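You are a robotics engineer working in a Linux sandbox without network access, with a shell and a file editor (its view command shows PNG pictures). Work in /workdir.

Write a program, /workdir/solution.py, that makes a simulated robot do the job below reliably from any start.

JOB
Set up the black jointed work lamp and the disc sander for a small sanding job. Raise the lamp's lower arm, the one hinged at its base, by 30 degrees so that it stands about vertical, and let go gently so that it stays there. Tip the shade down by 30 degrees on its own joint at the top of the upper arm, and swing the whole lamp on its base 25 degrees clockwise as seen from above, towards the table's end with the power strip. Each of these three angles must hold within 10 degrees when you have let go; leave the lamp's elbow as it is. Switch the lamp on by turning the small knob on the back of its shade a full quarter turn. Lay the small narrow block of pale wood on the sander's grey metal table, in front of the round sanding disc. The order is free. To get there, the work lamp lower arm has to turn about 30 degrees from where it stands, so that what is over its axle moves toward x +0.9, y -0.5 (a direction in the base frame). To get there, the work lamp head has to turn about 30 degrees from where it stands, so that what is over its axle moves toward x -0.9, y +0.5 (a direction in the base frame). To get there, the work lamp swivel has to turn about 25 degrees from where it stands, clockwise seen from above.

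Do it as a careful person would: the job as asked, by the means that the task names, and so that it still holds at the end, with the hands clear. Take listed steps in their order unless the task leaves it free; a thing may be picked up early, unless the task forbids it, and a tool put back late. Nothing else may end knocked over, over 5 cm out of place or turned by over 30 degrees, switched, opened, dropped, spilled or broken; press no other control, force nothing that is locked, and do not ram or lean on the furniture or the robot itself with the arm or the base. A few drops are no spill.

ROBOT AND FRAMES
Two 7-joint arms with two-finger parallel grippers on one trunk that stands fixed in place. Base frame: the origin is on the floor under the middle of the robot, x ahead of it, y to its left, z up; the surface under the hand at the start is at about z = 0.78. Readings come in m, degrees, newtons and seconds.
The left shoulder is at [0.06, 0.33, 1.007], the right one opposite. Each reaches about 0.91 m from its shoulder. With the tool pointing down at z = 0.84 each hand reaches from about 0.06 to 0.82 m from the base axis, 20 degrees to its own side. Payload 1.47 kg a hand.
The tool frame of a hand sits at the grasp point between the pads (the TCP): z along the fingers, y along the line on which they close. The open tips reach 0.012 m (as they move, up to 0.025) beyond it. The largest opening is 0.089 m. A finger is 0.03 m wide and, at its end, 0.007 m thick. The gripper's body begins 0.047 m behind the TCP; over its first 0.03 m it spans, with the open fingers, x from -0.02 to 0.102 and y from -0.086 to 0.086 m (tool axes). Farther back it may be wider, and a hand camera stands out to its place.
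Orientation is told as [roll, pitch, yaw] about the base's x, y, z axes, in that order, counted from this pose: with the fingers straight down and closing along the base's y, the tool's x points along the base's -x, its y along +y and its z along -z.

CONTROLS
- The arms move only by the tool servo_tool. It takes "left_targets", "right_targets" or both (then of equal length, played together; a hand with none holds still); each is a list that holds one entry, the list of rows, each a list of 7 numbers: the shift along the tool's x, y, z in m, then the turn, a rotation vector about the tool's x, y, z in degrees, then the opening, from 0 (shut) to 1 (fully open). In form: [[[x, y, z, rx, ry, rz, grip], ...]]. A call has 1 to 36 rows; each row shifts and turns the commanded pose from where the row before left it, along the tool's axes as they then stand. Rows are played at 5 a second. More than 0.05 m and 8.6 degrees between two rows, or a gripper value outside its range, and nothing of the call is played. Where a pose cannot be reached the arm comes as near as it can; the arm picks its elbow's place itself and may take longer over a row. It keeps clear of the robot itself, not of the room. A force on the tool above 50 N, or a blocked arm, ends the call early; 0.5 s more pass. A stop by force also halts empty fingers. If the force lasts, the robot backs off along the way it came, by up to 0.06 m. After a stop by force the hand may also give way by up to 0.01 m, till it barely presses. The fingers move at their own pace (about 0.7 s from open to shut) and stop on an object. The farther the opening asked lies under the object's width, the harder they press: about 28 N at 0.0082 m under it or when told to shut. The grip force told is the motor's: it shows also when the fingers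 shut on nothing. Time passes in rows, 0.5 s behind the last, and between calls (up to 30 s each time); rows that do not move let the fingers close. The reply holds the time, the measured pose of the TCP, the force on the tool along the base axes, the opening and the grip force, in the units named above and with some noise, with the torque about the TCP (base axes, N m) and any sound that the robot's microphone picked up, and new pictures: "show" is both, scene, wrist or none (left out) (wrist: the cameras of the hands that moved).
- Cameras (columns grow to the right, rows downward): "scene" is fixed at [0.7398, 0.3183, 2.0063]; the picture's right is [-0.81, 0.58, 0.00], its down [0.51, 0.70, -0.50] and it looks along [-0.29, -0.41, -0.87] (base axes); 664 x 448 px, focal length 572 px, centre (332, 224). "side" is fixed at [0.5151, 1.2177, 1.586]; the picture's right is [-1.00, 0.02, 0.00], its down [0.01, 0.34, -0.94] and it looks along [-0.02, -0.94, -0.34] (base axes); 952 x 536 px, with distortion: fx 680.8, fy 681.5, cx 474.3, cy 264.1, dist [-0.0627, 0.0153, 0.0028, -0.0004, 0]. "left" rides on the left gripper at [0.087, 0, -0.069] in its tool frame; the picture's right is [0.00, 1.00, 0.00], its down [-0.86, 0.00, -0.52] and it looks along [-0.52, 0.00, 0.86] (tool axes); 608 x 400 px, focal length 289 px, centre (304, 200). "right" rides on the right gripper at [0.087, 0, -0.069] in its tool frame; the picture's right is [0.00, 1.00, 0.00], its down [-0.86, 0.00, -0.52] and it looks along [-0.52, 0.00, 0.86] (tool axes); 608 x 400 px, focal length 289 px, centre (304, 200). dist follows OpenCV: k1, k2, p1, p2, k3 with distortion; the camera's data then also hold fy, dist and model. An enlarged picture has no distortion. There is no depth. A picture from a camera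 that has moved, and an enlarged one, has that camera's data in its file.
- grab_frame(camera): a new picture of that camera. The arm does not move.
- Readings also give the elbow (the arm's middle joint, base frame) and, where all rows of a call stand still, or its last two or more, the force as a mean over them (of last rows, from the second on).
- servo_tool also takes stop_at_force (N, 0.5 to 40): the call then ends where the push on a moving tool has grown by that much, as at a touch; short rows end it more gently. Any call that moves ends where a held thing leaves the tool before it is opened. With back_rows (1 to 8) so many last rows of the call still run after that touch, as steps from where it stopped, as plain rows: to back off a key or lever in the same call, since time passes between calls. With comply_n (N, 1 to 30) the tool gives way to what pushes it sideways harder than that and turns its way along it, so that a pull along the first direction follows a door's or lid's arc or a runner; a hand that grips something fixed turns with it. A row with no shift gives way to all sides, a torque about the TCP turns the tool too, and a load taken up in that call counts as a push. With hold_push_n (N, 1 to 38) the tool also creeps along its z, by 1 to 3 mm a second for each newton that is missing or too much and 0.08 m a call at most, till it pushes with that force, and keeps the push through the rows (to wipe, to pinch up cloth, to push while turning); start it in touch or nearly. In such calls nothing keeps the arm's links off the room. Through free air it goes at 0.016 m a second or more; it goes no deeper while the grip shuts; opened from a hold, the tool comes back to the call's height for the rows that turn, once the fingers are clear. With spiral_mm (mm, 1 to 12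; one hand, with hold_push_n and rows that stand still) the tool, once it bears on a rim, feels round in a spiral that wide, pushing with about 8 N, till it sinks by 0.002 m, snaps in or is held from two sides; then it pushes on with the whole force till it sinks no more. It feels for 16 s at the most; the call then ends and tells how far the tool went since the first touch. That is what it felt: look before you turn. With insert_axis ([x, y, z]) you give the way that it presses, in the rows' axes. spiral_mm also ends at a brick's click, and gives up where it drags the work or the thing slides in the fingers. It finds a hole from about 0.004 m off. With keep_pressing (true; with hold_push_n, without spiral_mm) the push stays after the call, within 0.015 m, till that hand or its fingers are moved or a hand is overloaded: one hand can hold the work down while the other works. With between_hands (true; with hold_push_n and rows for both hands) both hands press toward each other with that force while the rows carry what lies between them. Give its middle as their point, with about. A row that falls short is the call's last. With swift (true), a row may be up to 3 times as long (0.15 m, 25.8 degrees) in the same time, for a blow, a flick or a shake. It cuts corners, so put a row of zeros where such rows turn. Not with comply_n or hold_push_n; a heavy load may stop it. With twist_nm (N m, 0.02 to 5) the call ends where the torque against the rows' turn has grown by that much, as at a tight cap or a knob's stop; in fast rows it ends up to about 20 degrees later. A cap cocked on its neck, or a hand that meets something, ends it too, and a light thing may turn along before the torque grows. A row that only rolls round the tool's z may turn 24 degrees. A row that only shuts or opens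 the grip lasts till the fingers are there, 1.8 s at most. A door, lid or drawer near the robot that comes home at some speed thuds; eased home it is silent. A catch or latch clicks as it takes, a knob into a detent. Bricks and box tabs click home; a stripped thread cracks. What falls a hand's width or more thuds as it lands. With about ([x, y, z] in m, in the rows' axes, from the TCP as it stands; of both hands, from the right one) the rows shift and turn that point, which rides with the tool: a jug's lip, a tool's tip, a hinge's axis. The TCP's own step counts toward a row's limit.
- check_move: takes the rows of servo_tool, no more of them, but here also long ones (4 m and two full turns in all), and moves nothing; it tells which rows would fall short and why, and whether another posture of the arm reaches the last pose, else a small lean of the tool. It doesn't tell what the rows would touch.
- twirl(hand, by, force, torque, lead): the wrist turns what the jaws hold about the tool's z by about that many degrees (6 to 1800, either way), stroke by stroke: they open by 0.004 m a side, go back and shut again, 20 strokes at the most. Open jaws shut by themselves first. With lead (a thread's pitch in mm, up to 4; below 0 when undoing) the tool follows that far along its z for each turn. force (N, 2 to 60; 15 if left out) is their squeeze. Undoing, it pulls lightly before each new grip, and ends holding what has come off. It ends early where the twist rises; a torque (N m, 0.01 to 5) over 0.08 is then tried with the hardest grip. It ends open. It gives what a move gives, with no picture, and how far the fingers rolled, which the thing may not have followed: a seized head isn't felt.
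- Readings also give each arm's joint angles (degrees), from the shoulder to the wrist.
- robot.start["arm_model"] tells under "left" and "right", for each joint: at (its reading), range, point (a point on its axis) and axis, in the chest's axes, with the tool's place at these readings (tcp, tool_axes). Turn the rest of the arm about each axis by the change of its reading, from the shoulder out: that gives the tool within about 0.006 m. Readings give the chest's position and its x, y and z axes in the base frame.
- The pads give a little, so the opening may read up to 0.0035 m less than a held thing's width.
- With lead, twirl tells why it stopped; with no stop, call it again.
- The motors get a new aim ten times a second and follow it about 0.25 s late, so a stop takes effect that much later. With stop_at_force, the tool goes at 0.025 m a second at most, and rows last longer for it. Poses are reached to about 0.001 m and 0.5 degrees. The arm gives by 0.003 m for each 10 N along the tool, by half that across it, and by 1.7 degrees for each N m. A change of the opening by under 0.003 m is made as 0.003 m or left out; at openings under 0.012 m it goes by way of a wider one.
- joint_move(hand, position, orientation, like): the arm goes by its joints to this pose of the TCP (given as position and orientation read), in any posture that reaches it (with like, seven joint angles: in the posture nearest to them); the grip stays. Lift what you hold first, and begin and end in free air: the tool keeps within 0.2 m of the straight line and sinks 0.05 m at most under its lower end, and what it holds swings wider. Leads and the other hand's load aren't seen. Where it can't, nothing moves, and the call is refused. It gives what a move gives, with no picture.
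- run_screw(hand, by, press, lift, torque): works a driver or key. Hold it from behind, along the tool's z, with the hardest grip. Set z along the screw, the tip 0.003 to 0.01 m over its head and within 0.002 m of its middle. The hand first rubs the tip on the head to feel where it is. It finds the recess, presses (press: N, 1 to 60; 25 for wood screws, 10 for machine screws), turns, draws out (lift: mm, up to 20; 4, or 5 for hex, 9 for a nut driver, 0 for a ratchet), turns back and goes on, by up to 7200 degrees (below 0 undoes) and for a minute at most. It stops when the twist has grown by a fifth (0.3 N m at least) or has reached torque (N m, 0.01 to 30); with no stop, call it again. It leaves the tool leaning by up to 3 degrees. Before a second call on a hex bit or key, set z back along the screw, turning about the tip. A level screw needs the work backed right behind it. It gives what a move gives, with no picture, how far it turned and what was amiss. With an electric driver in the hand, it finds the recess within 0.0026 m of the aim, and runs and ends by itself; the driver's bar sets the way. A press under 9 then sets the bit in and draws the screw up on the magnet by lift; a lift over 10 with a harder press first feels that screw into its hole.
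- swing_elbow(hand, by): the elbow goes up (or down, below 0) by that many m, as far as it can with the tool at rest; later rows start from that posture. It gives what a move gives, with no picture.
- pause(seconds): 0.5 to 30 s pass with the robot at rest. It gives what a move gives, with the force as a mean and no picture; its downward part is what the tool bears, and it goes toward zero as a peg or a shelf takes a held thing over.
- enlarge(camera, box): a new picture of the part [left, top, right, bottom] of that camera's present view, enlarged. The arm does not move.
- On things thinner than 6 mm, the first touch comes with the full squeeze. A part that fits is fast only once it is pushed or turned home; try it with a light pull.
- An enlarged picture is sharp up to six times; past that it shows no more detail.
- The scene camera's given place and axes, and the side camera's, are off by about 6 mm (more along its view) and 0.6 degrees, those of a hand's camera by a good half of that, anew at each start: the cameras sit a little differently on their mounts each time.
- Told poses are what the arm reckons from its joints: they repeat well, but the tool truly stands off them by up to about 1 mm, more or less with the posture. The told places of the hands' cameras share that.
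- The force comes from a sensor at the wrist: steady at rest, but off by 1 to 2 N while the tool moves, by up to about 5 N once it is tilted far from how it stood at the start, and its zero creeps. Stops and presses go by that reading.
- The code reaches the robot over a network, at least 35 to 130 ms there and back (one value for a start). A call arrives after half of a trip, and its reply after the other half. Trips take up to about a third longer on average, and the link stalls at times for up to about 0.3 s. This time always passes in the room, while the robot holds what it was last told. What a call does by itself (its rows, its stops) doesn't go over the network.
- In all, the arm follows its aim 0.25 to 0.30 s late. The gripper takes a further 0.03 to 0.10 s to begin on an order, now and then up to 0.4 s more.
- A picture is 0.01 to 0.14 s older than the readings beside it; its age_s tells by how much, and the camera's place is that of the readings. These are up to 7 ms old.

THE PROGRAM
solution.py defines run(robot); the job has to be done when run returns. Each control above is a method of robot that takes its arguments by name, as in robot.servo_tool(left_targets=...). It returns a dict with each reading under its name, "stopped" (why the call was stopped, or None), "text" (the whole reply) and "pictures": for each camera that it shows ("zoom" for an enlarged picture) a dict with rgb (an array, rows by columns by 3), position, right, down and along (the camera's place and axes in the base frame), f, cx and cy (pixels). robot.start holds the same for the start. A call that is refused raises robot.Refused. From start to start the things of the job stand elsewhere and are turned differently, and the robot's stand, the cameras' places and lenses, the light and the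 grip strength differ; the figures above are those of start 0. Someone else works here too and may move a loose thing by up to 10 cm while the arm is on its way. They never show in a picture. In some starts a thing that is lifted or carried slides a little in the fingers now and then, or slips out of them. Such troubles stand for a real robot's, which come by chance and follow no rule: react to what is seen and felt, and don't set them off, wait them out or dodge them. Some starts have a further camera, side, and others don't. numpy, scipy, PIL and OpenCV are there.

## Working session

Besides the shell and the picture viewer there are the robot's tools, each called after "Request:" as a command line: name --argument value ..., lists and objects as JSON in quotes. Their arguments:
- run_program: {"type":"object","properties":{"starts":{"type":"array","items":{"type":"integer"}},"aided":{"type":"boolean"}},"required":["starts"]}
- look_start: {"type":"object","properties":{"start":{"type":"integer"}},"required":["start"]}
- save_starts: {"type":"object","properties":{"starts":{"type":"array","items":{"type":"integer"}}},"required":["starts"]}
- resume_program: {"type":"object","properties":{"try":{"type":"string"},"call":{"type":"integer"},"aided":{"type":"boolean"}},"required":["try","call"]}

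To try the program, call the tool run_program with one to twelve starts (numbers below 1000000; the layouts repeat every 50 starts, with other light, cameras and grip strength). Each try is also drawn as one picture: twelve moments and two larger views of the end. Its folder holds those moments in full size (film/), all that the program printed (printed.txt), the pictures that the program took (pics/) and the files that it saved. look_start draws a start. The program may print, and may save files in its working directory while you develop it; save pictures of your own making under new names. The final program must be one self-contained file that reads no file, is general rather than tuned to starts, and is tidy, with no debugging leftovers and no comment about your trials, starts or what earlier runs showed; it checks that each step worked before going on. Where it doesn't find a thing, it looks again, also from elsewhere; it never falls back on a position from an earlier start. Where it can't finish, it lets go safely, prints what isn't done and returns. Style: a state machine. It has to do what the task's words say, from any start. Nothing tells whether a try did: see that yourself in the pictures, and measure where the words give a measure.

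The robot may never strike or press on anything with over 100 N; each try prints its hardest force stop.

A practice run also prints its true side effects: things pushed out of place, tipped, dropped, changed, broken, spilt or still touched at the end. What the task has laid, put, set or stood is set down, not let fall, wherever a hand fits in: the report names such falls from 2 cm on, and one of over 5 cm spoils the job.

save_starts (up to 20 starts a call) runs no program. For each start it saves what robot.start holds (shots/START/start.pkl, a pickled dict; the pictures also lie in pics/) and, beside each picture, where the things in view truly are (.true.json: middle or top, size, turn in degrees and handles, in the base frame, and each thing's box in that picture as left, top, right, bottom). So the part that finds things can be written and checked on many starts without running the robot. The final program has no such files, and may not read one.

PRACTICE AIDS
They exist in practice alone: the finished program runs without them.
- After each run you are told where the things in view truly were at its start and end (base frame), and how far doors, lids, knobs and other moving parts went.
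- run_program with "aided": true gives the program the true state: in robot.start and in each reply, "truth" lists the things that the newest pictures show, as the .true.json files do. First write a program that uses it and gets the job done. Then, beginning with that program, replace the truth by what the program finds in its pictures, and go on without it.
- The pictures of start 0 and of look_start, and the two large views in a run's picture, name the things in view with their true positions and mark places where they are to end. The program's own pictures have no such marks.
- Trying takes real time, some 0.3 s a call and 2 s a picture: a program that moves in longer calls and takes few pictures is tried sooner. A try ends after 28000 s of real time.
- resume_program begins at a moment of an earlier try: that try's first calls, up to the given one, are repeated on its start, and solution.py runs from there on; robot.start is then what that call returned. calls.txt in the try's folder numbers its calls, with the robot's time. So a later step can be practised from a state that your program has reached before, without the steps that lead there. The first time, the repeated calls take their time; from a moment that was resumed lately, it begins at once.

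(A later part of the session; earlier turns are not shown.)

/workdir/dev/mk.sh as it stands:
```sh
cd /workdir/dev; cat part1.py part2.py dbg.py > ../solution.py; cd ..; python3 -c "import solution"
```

```bash
cd /workdir; cat dev/part2.py
```

```text
# ---------------------------------------------------------------------------------------- arms

FINGERS_DOWN = frame(ORIGIN, -Z, -X)
FULL_OPENING = 0.089
TIP_LENGTH = 0.025


class Trouble(Exception):
    """A step did not go as planned."""


class Hand:
    """One arm: its latest readings, its kinematics and its moves."""

    def __init__(self, robot, side):
        self.robot, self.side = robot, side
        self.grip = 1.0
        self.engaged = self.clicked = False
        self.note(robot.start)
        self.home = self.joints
        model = robot.start["arm_model"][side]
        chest = pose_of(robot.start["chest position"], np.transpose(robot.start["chest axes"]))
        self.zero = np.array(model["at"])
        self.limits = np.transpose(model["range"]) + [[3], [-3]]
        self.pivots = move(chest, model["point"])
        self.axes = model["axis"] @ chest[:3, :3].T
        self.tool = chest @ frame(model["tcp"], model["tool_axes"][2], np.array(model["tool_axes"][0]))

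    def note(self, reply):
        def reading(name):
            return np.array(reply[f"{self.side}_{name}"])

        axes = Rotation.from_euler("xyz", reading("orientation"), degrees=True).as_matrix()
        self.pose = pose_of(reading("position"), axes) @ FINGERS_DOWN
        self.force, self.joints = reading("ft_force"), reading("joint angles")
        self.opening = float(reading("opening"))
        self.clicked |= "click" in str(reply.get("heard"))

    def look(self):
        return View(self.side, self.robot.grab_frame(camera=self.side)["pictures"][self.side], self.opening)

    def forward(self, joints):
        """The tool's pose at these joint angles, and its Jacobian."""
        link, pivots, axes = np.eye(4), [], []
        for pivot, axis, angle in zip(self.pivots, self.axes, joints - self.zero):
            pivots.append(move(link, pivot))
            axes.append(link[:3, :3] @ axis)
            link = link @ turn(axis, angle, pivot)
        pose = link @ self.tool
        return pose, np.hstack([np.cross(axes, pose[:3, 3] - pivots), 0.3 * np.array(axes)]).T

    def posture(self, pose, like):
        """Joint angles near `like` that reach the pose, or None."""
        joints = np.clip(like, *self.limits)
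        for count in range(160):
            if count < 100:
                joints = joints + 0.05 * (np.clip(like, *self.limits) - joints)
            now, jacobian = self.forward(joints)
            offset, rotation = offset_between(now, pose)
            error = np.r_[now[:3, :3] @ offset, 0.3 * now[:3, :3] @ np.radians(rotation)]
            free = np.ones(7, bool)
            for _ in range(2):
                usable = jacobian * free
                change = np.degrees(usable.T @ np.linalg.solve(usable @ usable.T + 2e-4 * np.eye(6), error))
                free &= np.where(change > 0, joints < self.limits[1] - 0.01, joints > self.limits[0] + 0.01)
            joints = np.clip(joints + change * min(1, 8 / (np.abs(change).max() + 1e-9)), *self.limits)
        return joints if np.linalg.norm(error) < 0.002 else None

    def travel(self, goal):
        """Change posture in hops short enough for the joints to move evenly."""
        if goal is None:
            raise Trouble(f"the {self.side} hand cannot reach there")
        hops = int(np.ceil(np.abs(goal - self.joints).max() / 40 - 0.05))
        for joints in np.linspace(self.joints, goal, hops + 1)[1:]:
            pose = self.forward(joints)[0]
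            orientation = Rotation.from_matrix((pose @ FINGERS_DOWN)[:3, :3]).as_euler("xyz", degrees=True)
            reply = self.robot.joint_move(hand=self.side, position=pose[:3, 3].tolist(),
                                          orientation=orientation.tolist(), like=joints.tolist())
            self.note(reply)
            if reply["stopped"] or np.abs(self.joints - joints)[:4].max() > 30:
                raise Trouble(reply["stopped"] or f"the {self.side} arm took another posture")

    def follow(self, poses, step=0.03, swing=7.0, **options):
        """Go through the poses in rows of at most step and swing; tell why it ended early, if so."""
        rows, last = [], self.pose
        for pose in poses:
            offset, rotation = offset_between(last, pose)
            count = int(max(np.linalg.norm(offset) / step, np.linalg.norm(rotation) / swing)) + 1
            for done in np.arange(count) / count:
                ahead = Rotation.from_rotvec(-rotation * done, degrees=True).apply(offset)
                rows.append([*(ahead / count).tolist(), *(rotation / count).tolist(), self.grip])
            last = pose
        return self.play(rows, **options)

    def play(self, rows, **options):
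        for first in range(0, len(rows), 36):
            reply = self.robot.servo_tool(**{f"{self.side}_targets": [rows[first:first + 36]]}, **options)
            self.note(reply)
            if reply["stopped"]:
                return reply["stopped"]
        return None

    def go(self, *poses, within=0.012, **options):
        """Go through the poses and make sure that the hand got there."""
        stopped = self.follow(poses, **options)
        offset, rotation = offset_between(self.pose, poses[-1])
        if stopped or np.linalg.norm(offset) > within or np.linalg.norm(rotation) > 6:
            raise Trouble(stopped or f"the {self.side} hand fell short")

    def rest(self, opening=None):
        """Stand still for steady readings, with the fingers set to an opening if one is given."""
        if opening is not None:
            self.grip = min(opening / FULL_OPENING, 1.0)
        self.play([[0, 0, 0, 0, 0, 0, self.grip]] * 4)

    def withdraw(self, distance):
        self.follow([self.pose @ shift(-distance * Z)], step=0.02)
        self.engaged = False


# ----------------------------------------------------------------------------------------- job

LAMP_CHANGE = np.array([0, 0, 0, -25.0, -30.0, 0, 30.0])
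LAMP_TOLERANCE, LAMP_AIM = 10.0, 5.0
LOWER_WHILE_TIPPING = -12.0
JOINT_STEPS = {SWIVEL: "swing the lamp by 25 degrees", LOWER: "raise the lower arm by 30 degrees",
               ELBOW: "leave the elbow as it is", HEAD: "tip the shade by 30 degrees"}
SWITCH_STEP, BLOCK_STEP = "switch the lamp on", "lay the block on the sander's table"

# Postures of the right arm with its camera on top: viewing the lamp, and elbow up over the sander.
VIEWING_POSTURE = np.array([68.0, -77, -42, 114, -9, 49, -34])
STEERING_POSTURE = np.array([25.0, 52, -40, 98, -35, -82, 14])

# Room that the sander takes up, as boxes in its own frame, and the gripper's outermost points.
SANDER_BOXES = np.array([[(0.06, -0.265, -0.1), (0.3, 0.115, 0.062)],
                         [(0.085, -0.2, -0.1), (0.2, -0.1, 0.245)],
                         [(0.04, -0.165, 0.165), (0.09, -0.148, 0.185)],
                         [(0.06, -0.09, -0.1), (0.3, 0.115, 0.14)],
                         [(-0.005, -0.25, -0.1), (0.1, -0.19, -0.008)],
                         [(-0.058, -0.1, -0.1), (0.058, 0.1, -0.01)]])
GRIPPER_POINTS = np.array([(x, side * y, z) for side in (-1, 1) for x, y, z in (
    (0.102, 0.04, -0.047), (0.06, 0.04, -0.047), (0.02, 0.086, -0.047), (-0.02, 0.086, -0.047),
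    (-0.04, 0.04, -0.1), (0.015, 0.036, 0.02), (-0.015, 0.036, 0.02))])
BLOCK_OPENING = 0.052


class Job:
    """The state machine. Each state does one step, checks it and returns the next state."""

    def __init__(self, robot):
        self.robot = robot
        self.left, self.right = Hand(robot, "left"), Hand(robot, "right")
        self.lamp = self.sander = self.block = self.lamp_goal = None
        self.free_force = np.zeros(3)
        self.way_back = []
        self.carrying = False
        self.lean = self.knob_stops = 0
        self.visits = Counter()
        self.undone = {SWITCH_STEP, BLOCK_STEP, *(JOINT_STEPS[joint] for joint in (SWIVEL, LOWER, HEAD))}

    def run(self):
        after_trouble = {
            self.take_arm: self.check_lamp, self.swing_lamp: self.check_lamp,
            self.tip_shade: self.check_lamp, self.raise_arm: self.check_lamp,
            self.pick_block: self.find_block, self.place_block: self.find_block}
        state = self.survey
        while state and self.visits[state] < 5:
            self.visits[state] += 1
            try:
                state = state()
            except (Trouble, self.robot.Refused) as trouble:
                print(f"{state.__name__}: {trouble}")
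                self.let_go()
                state = after_trouble.get(state, state)
        self.let_go()
        print("Not done: " + "; ".join(sorted(self.undone)) if self.undone else "The job is done.")

    def let_go(self):
        """Put the block back if it is still held, open the hands and draw them clear."""
        if self.carrying and self.holds_block():
            self.retrace()
            self.set_down(self.right.pose[2, 3] - self.grasp_height() - self.block.state[2])
        self.carrying = False
        for hand, opening in ((self.left, 0.04), (self.right, FULL_OPENING)):
            if hand.engaged:
                hand.rest(BLOCK_OPENING if hand is self.right and self.block else opening)
                hand.withdraw(0.07)

    # Finding things

    def room_views(self):
        return [View(camera, self.robot.grab_frame(camera=camera)["pictures"][camera])
                for camera in ("scene", "side") if camera in self.robot.start["pictures"]]

    def survey(self):
        """Find lamp and sander; each further visit looks from a different place."""
        retry = self.visits[self.survey] - 1
        if retry:
            self.right.travel(VIEWING_POSTURE + [10 * (-1) ** retry, 0, 0, 0, 0, 0, 0])
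            start = self.left.forward(self.left.home)[0]
            self.left.go(shift([-0.02 * retry, 0, 0.02]) @ start @ turn(Z, -12 * retry))
        left, right = self.left.look(), self.right.look()
        if self.lamp is None:
            views = self.room_views() + [left, right]
            states = candidates(LAMP, views, np.array([0.85, -0.2, BENCH_HEIGHT, 0, 0, 0, 0]),
                                (0.16, 0.32), range(120, 181, 3), 0.008)
            tracks = [Track(LAMP, state, [0.02, 0.02, 0.004, 4, 1, 1, 1]) for state in states]
            self.lamp = best_fit(tracks, views, 0.008, 0.65)
            if self.lamp is None:
                raise Trouble("the lamp is not to be seen")
        states = candidates(SANDER, [left], np.array([0.45, 0.15, BENCH_HEIGHT + 0.093, 0]),
                            (0.15, 0.25), range(-24, 25, 3), 0.004)
        tracks = [Track(SANDER, state, [0.02, 0.02, 0.004, 4], self.lamp) for state in states]
        self.sander = best_fit(tracks, [left], 0.004, 0.8)
        if self.sander is None:
            raise Trouble("the sander's table is not to be seen")
        return self.switch_on

    def watch_lamp(self, views, expected=None):
        """Update the lamp's state from new views, after a move that should have led to `expected`."""
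        before = self.lamp.state
        if expected is None:
            guesses, spread, reach = [before], [0, 0, 0, 0.2, 0.1, 0.1, 0.2], 0.006
        else:
            nudges = 7 * np.eye(7)[[SWIVEL, LOWER, HEAD]]
            guesses = [expected, before, (expected + before) / 2, *(expected + nudges), *(expected - nudges)]
            spread, reach = [0, 0, 0, 4, 3, 1, 4], 0.01
        tracks = [deepcopy(self.lamp) for _ in guesses]
        for track, guess in zip(tracks, guesses):
            track.expect(guess, spread)
        best = best_fit(tracks, views, reach, 0.5)
        if best is None:
            raise Trouble("the lamp is not where it should be")
        self.lamp = best

    def lamp_error(self):
        return self.lamp.state - self.lamp_goal

    # The switch

    def at_knob(self, distance, roll):
        """The left hand's pose on the knob's axis; at roll -90 its camera is on top."""
        facing = frame(KNOB_FOOT + distance * KNOB_AXIS, -KNOB_AXIS, np.cross(Z, KNOB_AXIS))
        return self.lamp.body(SHADE) @ facing @ turn(Z, roll)

    def switch_on(self):
        """Turn the knob to its stop. Views at two rolls take out the camera's mounting error."""
        hand = self.left
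        hand.grip = 1.0
        for distance, roll in ((0.09, 0), (0.07, -90)):
            hand.go(self.at_knob(distance, roll))
            hand.rest()
            self.watch_lamp([hand.look()])
        if self.lamp_goal is None:
            self.lamp_goal = self.lamp.state + LAMP_CHANGE
        hand.rest(0.04)
        hand.engaged = True
        hand.go(self.at_knob(0.03, -90), within=0.004, stop_at_force=5)
        hand.rest(0)
        if not 0.008 < hand.opening < 0.022:
            raise Trouble("the knob is not between the fingers")
        held = hand.pose
        hand.go(held @ turn(Z, 88), swing=5)
        if hand.follow([held @ turn(Z, 104)], swing=1.5, twist_nm=0.12):
            self.knob_stops += 1
        hand.rest(0.04)
        if self.knob_stops + hand.clicked < 2 and not (hand.clicked and self.visits[self.switch_on] > 1):
            raise Trouble("the knob's click or stop is still missing")
        self.undone.discard(SWITCH_STEP)
        hand.withdraw(0.05)
        hand.go(shift([-0.05, 0.09, 0]) @ self.at_knob(0.08, -70))
        return self.take_arm

    # The lamp's joints

    def arm_grasp(self):
        """The right hand's pose round both bars of the lower arm, turned away from the sander."""
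        along = unit(ELBOW_PIVOT - FOOT_PIVOT)
        aside = np.clip(133.6 - self.lamp.state[SWIVEL], -15, 0)
        grasp = turn(along, aside, FOOT_PIVOT) @ frame(FOOT_PIVOT + 0.22 * along, -Y, along)
        return self.lamp.body(LOWER_ARM) @ grasp @ turn(Y, -3) @ shift(-0.005 * Z)

    def arm_standoff(self):
        return self.arm_grasp() @ shift([0.07, 0, -0.19]) @ turn(Y, -15)

    def take_arm(self):
        hand = self.right
        hand.travel(VIEWING_POSTURE)
        self.watch_lamp(self.room_views() + [hand.look()], self.lamp.state)
        hand.travel(hand.posture(self.arm_standoff(), STEERING_POSTURE))
        self.watch_lamp([hand.look()])
        hand.engaged = True
        hand.go(self.arm_grasp() @ shift(-0.06 * Z))
        hand.go(self.arm_grasp(), stop_at_force=6)
        hand.rest()
        self.free_force = hand.force
        hand.rest(0)
        if not 0.022 < hand.opening < 0.045:
            raise Trouble("the lamp's arm is not between the fingers")
        return self.swing_lamp if self.lamp_error()[HEAD] < -LAMP_AIM else self.raise_arm

    def steer(self, *waypoints):
        """Lead the held lamp through (swivel, lower arm) offsets from its goal, then ease off.

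        Every short call starts from the measured pose, which makes up for the arm's give.
        """
        hand, state = self.right, self.lamp.state
        hold = np.linalg.inv(self.lamp.body(LOWER_ARM)) @ hand.pose
        path = []
        for offsets in waypoints:
            goal = state.copy()
            goal[[SWIVEL, LOWER]] = self.lamp_goal[[SWIVEL, LOWER]] + offsets
            path += list(np.linspace(state, goal, int(np.abs(goal - state).max() / 4) + 2)[1:])
            state = goal
        reached = self.lamp.state
        try:
            for reached in path + [state]:
                hand.go(LAMP.bodies(reached)[LOWER_ARM] @ hold, within=0.04, step=0.006, swing=1.5)
        finally:
            self.lamp.expect(reached, np.zeros(7))
        for _ in range(4):
            load = hand.force - self.free_force
            if np.linalg.norm(load) > 4:
                hand.follow([shift(0.0004 * load) @ hand.pose], step=0.004)
        self.watch_lamp(self.room_views() + [self.left.look()], state)

    def swing_lamp(self):
        """Swing the lamp, lifting the shade over the sander but keeping it in the left hand's reach."""
        lower = LOWER_WHILE_TIPPING - LAMP_CHANGE[LOWER]
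        self.steer((0.6 * self.lamp_error()[SWIVEL], lower), (0, lower))
        if np.abs(self.lamp_error()[[SWIVEL, LOWER]] - (0, lower)).max() > LAMP_TOLERANCE:
            raise Trouble("the lamp did not follow the hand")
        return self.tip_shade

    def tip_shade(self):
        """Push the dome round its hinge with shut fingertips, aiming at the elbow to spare it."""
        hand, state = self.left, self.lamp.state
        outward = unit((DOME_CENTRE - ELBOW_PIVOT) * [1, 0, 1])
        spot = DOME_CENTRE + DOME_RADIUS * outward
        direction = self.lamp.body(SHADE - 1)[:3, :3] @ -outward
        states = np.tile(state, (11, 1))
        states[:, HEAD] = np.linspace(state[HEAD], self.lamp_goal[HEAD], 11)
        arc = [frame(move(LAMP.bodies(each)[SHADE], spot) - TIP_LENGTH * direction, direction, Z)
               for each in states]
        hand.grip = 0.0
        hand.go(arc[0] @ shift(-0.07 * Z), arc[0] @ shift(-0.02 * Z))
        hand.engaged = True
        hand.go(*arc, step=0.004, within=0.02, stop_at_force=35)
        hand.withdraw(0.09)
        hand.rest(FULL_OPENING)
        self.watch_lamp(self.room_views() + [hand.look()], states[-1])
        return self.tip_shade if self.lamp_error()[HEAD] < -LAMP_AIM else self.raise_arm

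    def raise_arm(self):
        for _ in range(3):
            self.steer((0, 0))
            if np.abs(self.lamp_error()[[SWIVEL, LOWER]]).max() < 2:
                break
        self.right.rest(FULL_OPENING)
        self.right.withdraw(0.07)
        return self.check_lamp

    def check_lamp(self):
        """With both hands off the lamp, measure its angles and take hold again if one is off."""
        hand = self.right
        if np.abs(hand.joints - VIEWING_POSTURE).max() > 30:
            if np.linalg.norm(hand.pose[:3, 3] - self.arm_grasp()[:3, 3]) < 0.15:
                hand.go(self.arm_standoff(), within=0.04)
        hand.travel(VIEWING_POSTURE + [-8 * (self.visits[self.check_lamp] % 2), 0, 0, 0, 0, 0, 0])
        self.watch_lamp(self.room_views() + [self.left.look(), hand.look()], self.lamp.state)
        error = self.lamp_error()
        for joint, step in JOINT_STEPS.items():
            (self.undone.add if abs(error[joint]) > LAMP_TOLERANCE else self.undone.discard)(step)
        if max(abs(error[SWIVEL]), abs(error[LOWER]), -error[HEAD]) > LAMP_AIM:
            if self.visits[self.check_lamp] < 3 or np.abs(error[[SWIVEL, LOWER]]).max() > LAMP_TOLERANCE:
                return self.take_arm
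        return self.make_room

    def make_room(self):
        """Turn the left arm aside, so that the right one can work over the sander's table."""
        self.left.travel(self.left.home + [45, 0, 0, 0, 0, 0, 0])
        leans = (lean for lean in (0, 10, 20) if self.downward_posture(
            shift([0.01, 0.01, 0]) @ self.over_table(0, 0, 0.055, lean=lean)) is not None)
        self.lean = next(leans, 25)
        return self.find_block

    # The block

    def over_table(self, x, y, height, yaw=0, lean=None):
        """A pose with the fingers down, placed in the frame of the sander's table."""
        lean = self.lean if lean is None else lean
        return self.sander.body() @ shift([x, y, height]) @ turn(Z, yaw) @ turn(Y, -lean) @ FINGERS_DOWN

    def wrist_angle(self, pose):
        """The right arm's last joint when it reaches the pose from straight above."""
        return wrap(azimuth(pose[:3, 3] - self.right.pivots[0]) - azimuth(pose[:3, 1]) - 90)

    def downward_posture(self, pose):
        bearing = azimuth(pose[:3, 3] - self.right.pivots[0])
        return self.right.posture(pose, np.array([bearing, 15, 0, 80, 0, 80, self.wrist_angle(pose)]))

    def grasp_height(self):
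        """How high over the block's underside the fingertips just clear what it lies on."""
        return TIP_LENGTH + 0.003 + 0.015 * np.sin(np.radians(self.lean))

    def holds_block(self):
        self.right.rest()
        return 0.018 < self.right.opening < 0.04

    def retrace(self):
        """Go back the way that the right hand came past the sander."""
        while self.way_back:
            self.right.follow([self.way_back.pop()])

    def look_for_block(self, view, centre, extent, known=None):
        states = candidates(BLOCK, [view], np.r_[centre, 0], extent, range(0, 180, 10), 0.004)
        if known is not None:
            states.append(known.state)
        tracks = [Track(BLOCK, state, [0.01, 0.01, 0.002, 10], self.lamp) for state in states]
        return best_fit(tracks, [view], 0.004, 0.7)

    def find_block(self):
        """Look over the bench; failing that from beside the sander, then from farther out."""
        hand = self.right
        self.retrace()
        overview = self.over_table(-0.04, -0.48, 0.27, yaw=-20, lean=0)
        hand.travel(self.downward_posture(overview))
        hand.rest(FULL_OPENING)
        self.way_back = [overview]
        table = self.sander.state[:3]
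        for pose in (overview, self.over_table(-0.05, -0.17, 0.16, lean=0),
                     self.over_table(-0.05, -0.62, 0.22, yaw=-50, lean=0)):
            hand.go(overview, pose, within=0.04)
            view = hand.look()
            below = np.r_[pose[:2, 3] + 0.05 * X[:2], self.lamp.state[2]]
            self.block = (self.look_for_block(view, below, (0.24, 0.32))
                          or self.look_for_block(view, table, (0.04, 0.12)))
            if self.block:
                break
        else:
            raise Trouble("the block is not to be seen")
        return self.finish if self.block_in_place() else self.pick_block

    def block_grasp(self):
        """The pose across the block's middle that keeps the gripper off the sander."""
        options = []
        for yaw in (0, 180):
            pose = (self.block.body() @ shift(self.grasp_height() * Z) @ turn(Z, yaw)
                    @ turn(Y, -self.lean) @ FINGERS_DOWN)
            points = move(np.linalg.inv(self.sander.body()) @ pose, GRIPPER_POINTS)[:, None]
            gaps = np.maximum(SANDER_BOXES[:, 0] - points, points - SANDER_BOXES[:, 1]).clip(0)
            room, wrist = np.linalg.norm(gaps, axis=2).min(), self.wrist_angle(pose)
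            if room > 0.003 and abs(wrist) < 168:
                options.append((min(room, 0.04) - 0.00002 * wrist, pose))
        if not options:
            raise Trouble("there is no room to grasp the block")
        return max(options, key=lambda option: option[0])[1]

    def pick_block(self):
        """Come down on the block in stages, looking at each in case it has been moved."""
        hand = self.right
        self.retrace()
        overview = hand.pose
        grasp = self.block_grasp()
        hand.travel(np.r_[hand.joints[:6], self.wrist_angle(grasp)])
        self.way_back = [pose_of(overview[:3, 3], hand.pose[:3, :3])]
        hand.grip = BLOCK_OPENING / FULL_OPENING
        heights = [0.11, 0.05]
        for _ in range(5):
            hand.go(shift(heights[0] * Z) @ grasp, within=0.03)
            hand.rest()
            self.block = self.look_for_block(hand.look(), self.block.state[:3], (0.12, 0.12), self.block)
            if self.block is None:
                raise Trouble("the block has gone")
            last, grasp = grasp, self.block_grasp()
            offset, rotation = offset_between(last, grasp)
            if np.linalg.norm(rotation) > 60:
                return self.pick_block
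            heights = heights[1:] if np.linalg.norm(offset) < 0.015 else [0.11, 0.05]
            if not heights:
                break
        else:
            raise Trouble("the block does not stay in one place")
        hand.engaged = True
        hand.go(shift(0.035 * Z) @ grasp)
        hand.go(grasp, within=0.005, stop_at_force=6)
        hand.rest(0)
        self.carrying = True
        self.way_back = []
        hand.go(shift(0.05 * Z) @ grasp, step=0.015)
        if not self.holds_block():
            raise Trouble("the block is not between the fingers")
        return self.place_block

    def set_down(self, gap):
        """Lower the held block, expected this high over a surface, until it touches."""
        hand = self.right
        start = hand.pose
        return bool(gap > 0.025 and hand.follow([shift((0.02 - gap) * Z) @ start], stop_at_force=4)
                    or hand.follow([shift(-(gap + 0.015) * Z) @ start], step=0.0012, stop_at_force=3))

    def place_block(self):
        """Carry the block round the front of the sander and lay it in the middle of its table."""
        hand, gap = self.right, 0.025
        height = self.grasp_height() + gap
        place = self.over_table(0, 0, height)
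        side = move(np.linalg.inv(self.sander.body()), hand.pose[:3, 3])[1]
        if side < -0.3:
            entry = self.over_table(-0.035, min(side, -0.39), height, yaw=-15)
            hand.go(pose_of(entry[:3, 3], hand.pose[:3, :3]))
            hand.travel(self.downward_posture(entry))
        else:
            hand.go(shift((place[2, 3] - hand.pose[2, 3]) * Z) @ hand.pose)
        self.way_back = [shift(0.03 * Z) @ self.over_table(-0.035, -0.39, height, yaw=-15)]
        hand.go(self.over_table(-0.035, max(side, -0.09), height), place, within=0.02)
        self.way_back.append(self.over_table(-0.035, -0.09, height + 0.03))
        if not self.set_down(gap) or not self.holds_block():
            raise Trouble("the block did not come down on the table")
        self.carrying = False
        hand.rest(BLOCK_OPENING)
        hand.engaged = False
        hand.go(shift(0.01 * Z) @ place, self.over_table(-0.03, -0.04, 0.13), within=0.04, step=0.015)
        hand.rest(FULL_OPENING)
        self.block = self.look_for_block(hand.look(), self.sander.state[:3], (0.04, 0.12))
        return self.finish if self.block and self.block_in_place() else self.find_block

    def block_in_place(self):
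        offset = move(np.linalg.inv(self.sander.body()), self.block.state[:3])
        return np.all(np.abs(offset) < [0.025, 0.04, 0.015])

    def finish(self):
        self.undone.discard(BLOCK_STEP)
        self.retrace()
        self.right.travel(self.right.home)
        return None


def run(robot):
    Job(robot).run()
```

```bash
cd /workdir; cat dev/dbg.py
```

```text
# ---- development logging
np.set_printoptions(precision=3, suppress=True, linewidth=200)
_truth = {}
def _wrap_robot(robot):
    for n in ('servo_tool', 'joint_move', 'grab_frame'):
        def mk(f, n):
            def g(**k):
                r = f(**k)
                for x in r.get('truth') or []: _truth[x['name']] = x
                if n != 'grab_frame':
                    s = k.get('hand') or [a[:-8] for a in k if a.endswith('_targets')][0]
                    extra = {a: b for a, b in r.items() if 'sound' in a or 'leant' in a or 'hear' in a}
                    print('   .', n[:2], s[0], 't', r['t'], np.array(r[s + '_position']), 'F', r[s + '_ft_force'], 'T', r[s + '_wrist_torque'], 'o', r[s + '_opening'], np.round(r[s + '_joint angles']).astype(int), (r['stopped'] or '')[:110], extra or '')
                return r
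            return g
        setattr(robot, n, mk(getattr(robot, n), n))
def _tl(): return [_truth.get('work lamp ' + n, {}).get('now') for n in ('swivel', 'lower arm', 'upper arm', 'head', 'switch')]
def _log(name):
    f = getattr(Job, name)
    def g(self, *a, **k):
        if name not in ('watch_lamp', 'look_for_block'): print('==', name)
        r = f(self, *a, **k)
        if name == 'watch_lamp': print('  lamp', self.lamp.state - [0, 0, 0, 126.6, 0, 0, 0], 'sup %.2f' % self.lamp.support, 'knob', move(self.lamp.body(SHADE), KNOB_FOOT), 'TRUE', _tl(), _truth.get('work lamp switch', {}).get('pivot'))
        if name == 'look_for_block': print('  block', r and (r.state, round(float(r.support), 2)), _truth.get('wood scrap', {}).get('centre'))
        if name == 'survey': print('  lamp', self.lamp.state, round(self.lamp.support, 2), 'sander', self.sander.state, round(self.sander.support, 2))
        return r
    g.__name__ = name; setattr(Job, name, g)
for _n in 'survey switch_on take_arm swing_lamp tip_shade raise_arm check_lamp make_room find_block pick_block place_block finish watch_lamp look_for_block'.split(): _log(_n)
def run(robot):
    import io, contextlib, sys
    buf = io.StringIO()
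    class R: pass
    r = R(); r.start = robot.start; r.Refused = robot.Refused
    for n in ('servo_tool', 'joint_move', 'grab_frame'): setattr(r, n, getattr(robot, n))
    _wrap_robot(r)
    try:
        with contextlib.redirect_stdout(buf): Job(r).run()
    finally:
        open('log.txt', 'w').write(buf.getvalue())
        print('\n'.join(l for l in buf.getvalue().splitlines() if not l.startswith((' ', '=='))))
```

```bash
cd /workdir; sed -i 's/VIEWING_POSTURE = np.array(\[68.0, -77, -42, 114, -9, 49, -34\])/VIEWING_POSTURE = np.array([-7.0, -24, -20, 103, -106, -52, 103])/' dev/part2.py; grep -n "VIEWING_POSTURE" dev/part2.py; sh dev/mk.sh; cat runs/009_start0/calls.txt | cut -c1-160 | tail -30
```

```text
133:VIEWING_POSTURE = np.array([-7.0, -24, -20, 103, -106, -52, 103])
201:            self.right.travel(VIEWING_POSTURE + [10 * (-1) ** retry, 0, 0, 0, 0, 0, 0])
290:        hand.travel(VIEWING_POSTURE)
368:        if np.abs(hand.joints - VIEWING_POSTURE).max() > 30:
371:        hand.travel(VIEWING_POSTURE + [-8 * (self.visits[self.check_lamp] % 2), 0, 0, 0, 0, 0, 0])
2 0.3 s grab_frame
3 0.5 s grab_frame
4 0.6 s grab_frame
5 7.4 s servo_tool
6 8.9 s servo_tool
7 9.0 s grab_frame
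8 12.3 s servo_tool
9 13.8 s servo_tool
10 13.9 s grab_frame
11 15.9 s servo_tool
12 18.1 s servo_tool
13 20.0 s servo_tool
14 24.3 s servo_tool
15 25.6 s servo_tool
16 27.2 s servo_tool
17 28.5 s servo_tool
18 31.4 s servo_tool
19 32.9 s joint_move
20 34.3 s joint_move
21 36.2 s joint_move
22 37.2 s joint_move
23 38.2 s joint_move
24 39.2 s joint_move
25 40.2 s joint_move
26 41.3 s joint_move
27 42.4 s joint_move
28 43.3 s joint_move
29 44.3 s joint_move
30 45.3 s joint_move
31 46.3 s joint_move
```

Request:
run_program --starts '[0]' --aided true

```text
start 0: the program ran to its end; ended at 201 s after 134 calls; force stops 0; side effects: none; picture: runs/010_start0/film.png
truly, at the start (base frame, m): work lamp lower arm middle [0.778, -0.126, 0.997], turned to 0.0 degrees (shut -35.0, open 10.0); work lamp head middle [0.471, 0.056, 1.24], turned to 0.0 degrees (shut -40.0, open 40.0); work lamp swivel middle [0.865, -0.19, 0.824], turned to 22.0 degrees (shut -46.0, open 40.0); work lamp switch middle [0.47, 0.122, 1.29], turned to 0.0 degrees (shut 0.0, open 90.0); wood scrap middle [0.512, -0.256, 0.793], turned 86.0 degrees; disc sander table middle [0.434, 0.148, 0.859], turned to 0.0 degrees (shut 0.0, open 22.0); disc sander disc middle [0.503, 0.16, 0.913], turned to 0.0 degrees (shut 0.0, open 360.0); work lamp upper arm middle [0.616, -0.033, 1.224], turned to 0.0 degrees (shut -40.0, open 15.0); power strip switch middle [0.415, 0.528, 0.838], turned to 36.0 degrees (shut 0.0, open 36.0)
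truly, at the end (base frame, m): work lamp lower arm middle [0.868, -0.179, 1.029], turned to -30.4 degrees (shut -35.0, open 10.0); work lamp head middle [0.769, -0.034, 1.36], turned to 29.1 degrees (shut -40.0, open 40.0); work lamp swivel middle [0.865, -0.19, 0.824], turned to -3.7 degrees (shut -46.0, open 40.0); work lamp switch middle [0.798, 0.025, 1.411], turned to 89.6 degrees (shut 0.0, open 90.0); wood scrap middle [0.43, 0.146, 0.885], turned 5.0 degrees; disc sander table middle [0.434, 0.148, 0.859], turned to 0.0 degrees (shut 0.0, open 22.0); disc sander disc middle [0.503, 0.16, 0.913], turned to 0.0 degrees (shut 0.0, open 360.0)
truly, parts that move: work lamp lower arm turns from -35 (shut) to 10 (open) degrees: 0 at the start, -30.4 to 0.1 on the way, -30.4 at the end; work lamp head turns from -40 (shut) to 40 (open) degrees: 0 at the start, 0 to 29.1 on the way, 29.1 at the end; work lamp swivel turns from -46 (shut) to 40 (open) degrees: 22 at the start, -5.5 to 22 on the way, -3.7 at the end; work lamp switch turns from 0 (shut) to 90 (open) degrees: 0 at the start, 0 to 89.6 on the way, 89.6 at the end; disc sander table turns from 0 (shut) to 22 (open) degrees: 0 at the start, 0 to 0 on the way, 0 at the end; disc sander disc turns from 0 (shut) to 360 (open) degrees: 0 at the start, 0 to 0 on the way, 0 at the end; work lamp upper arm turns from -40 (shut) to 15 (open) degrees: 0 at the start, 0 to 0.4 on the way, 0.4 at the end; power strip switch turns from 0 (shut) to 36 (open) degrees: 36 at the start, 36 to 36 on the way, 36 at the end
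The job is done.
```

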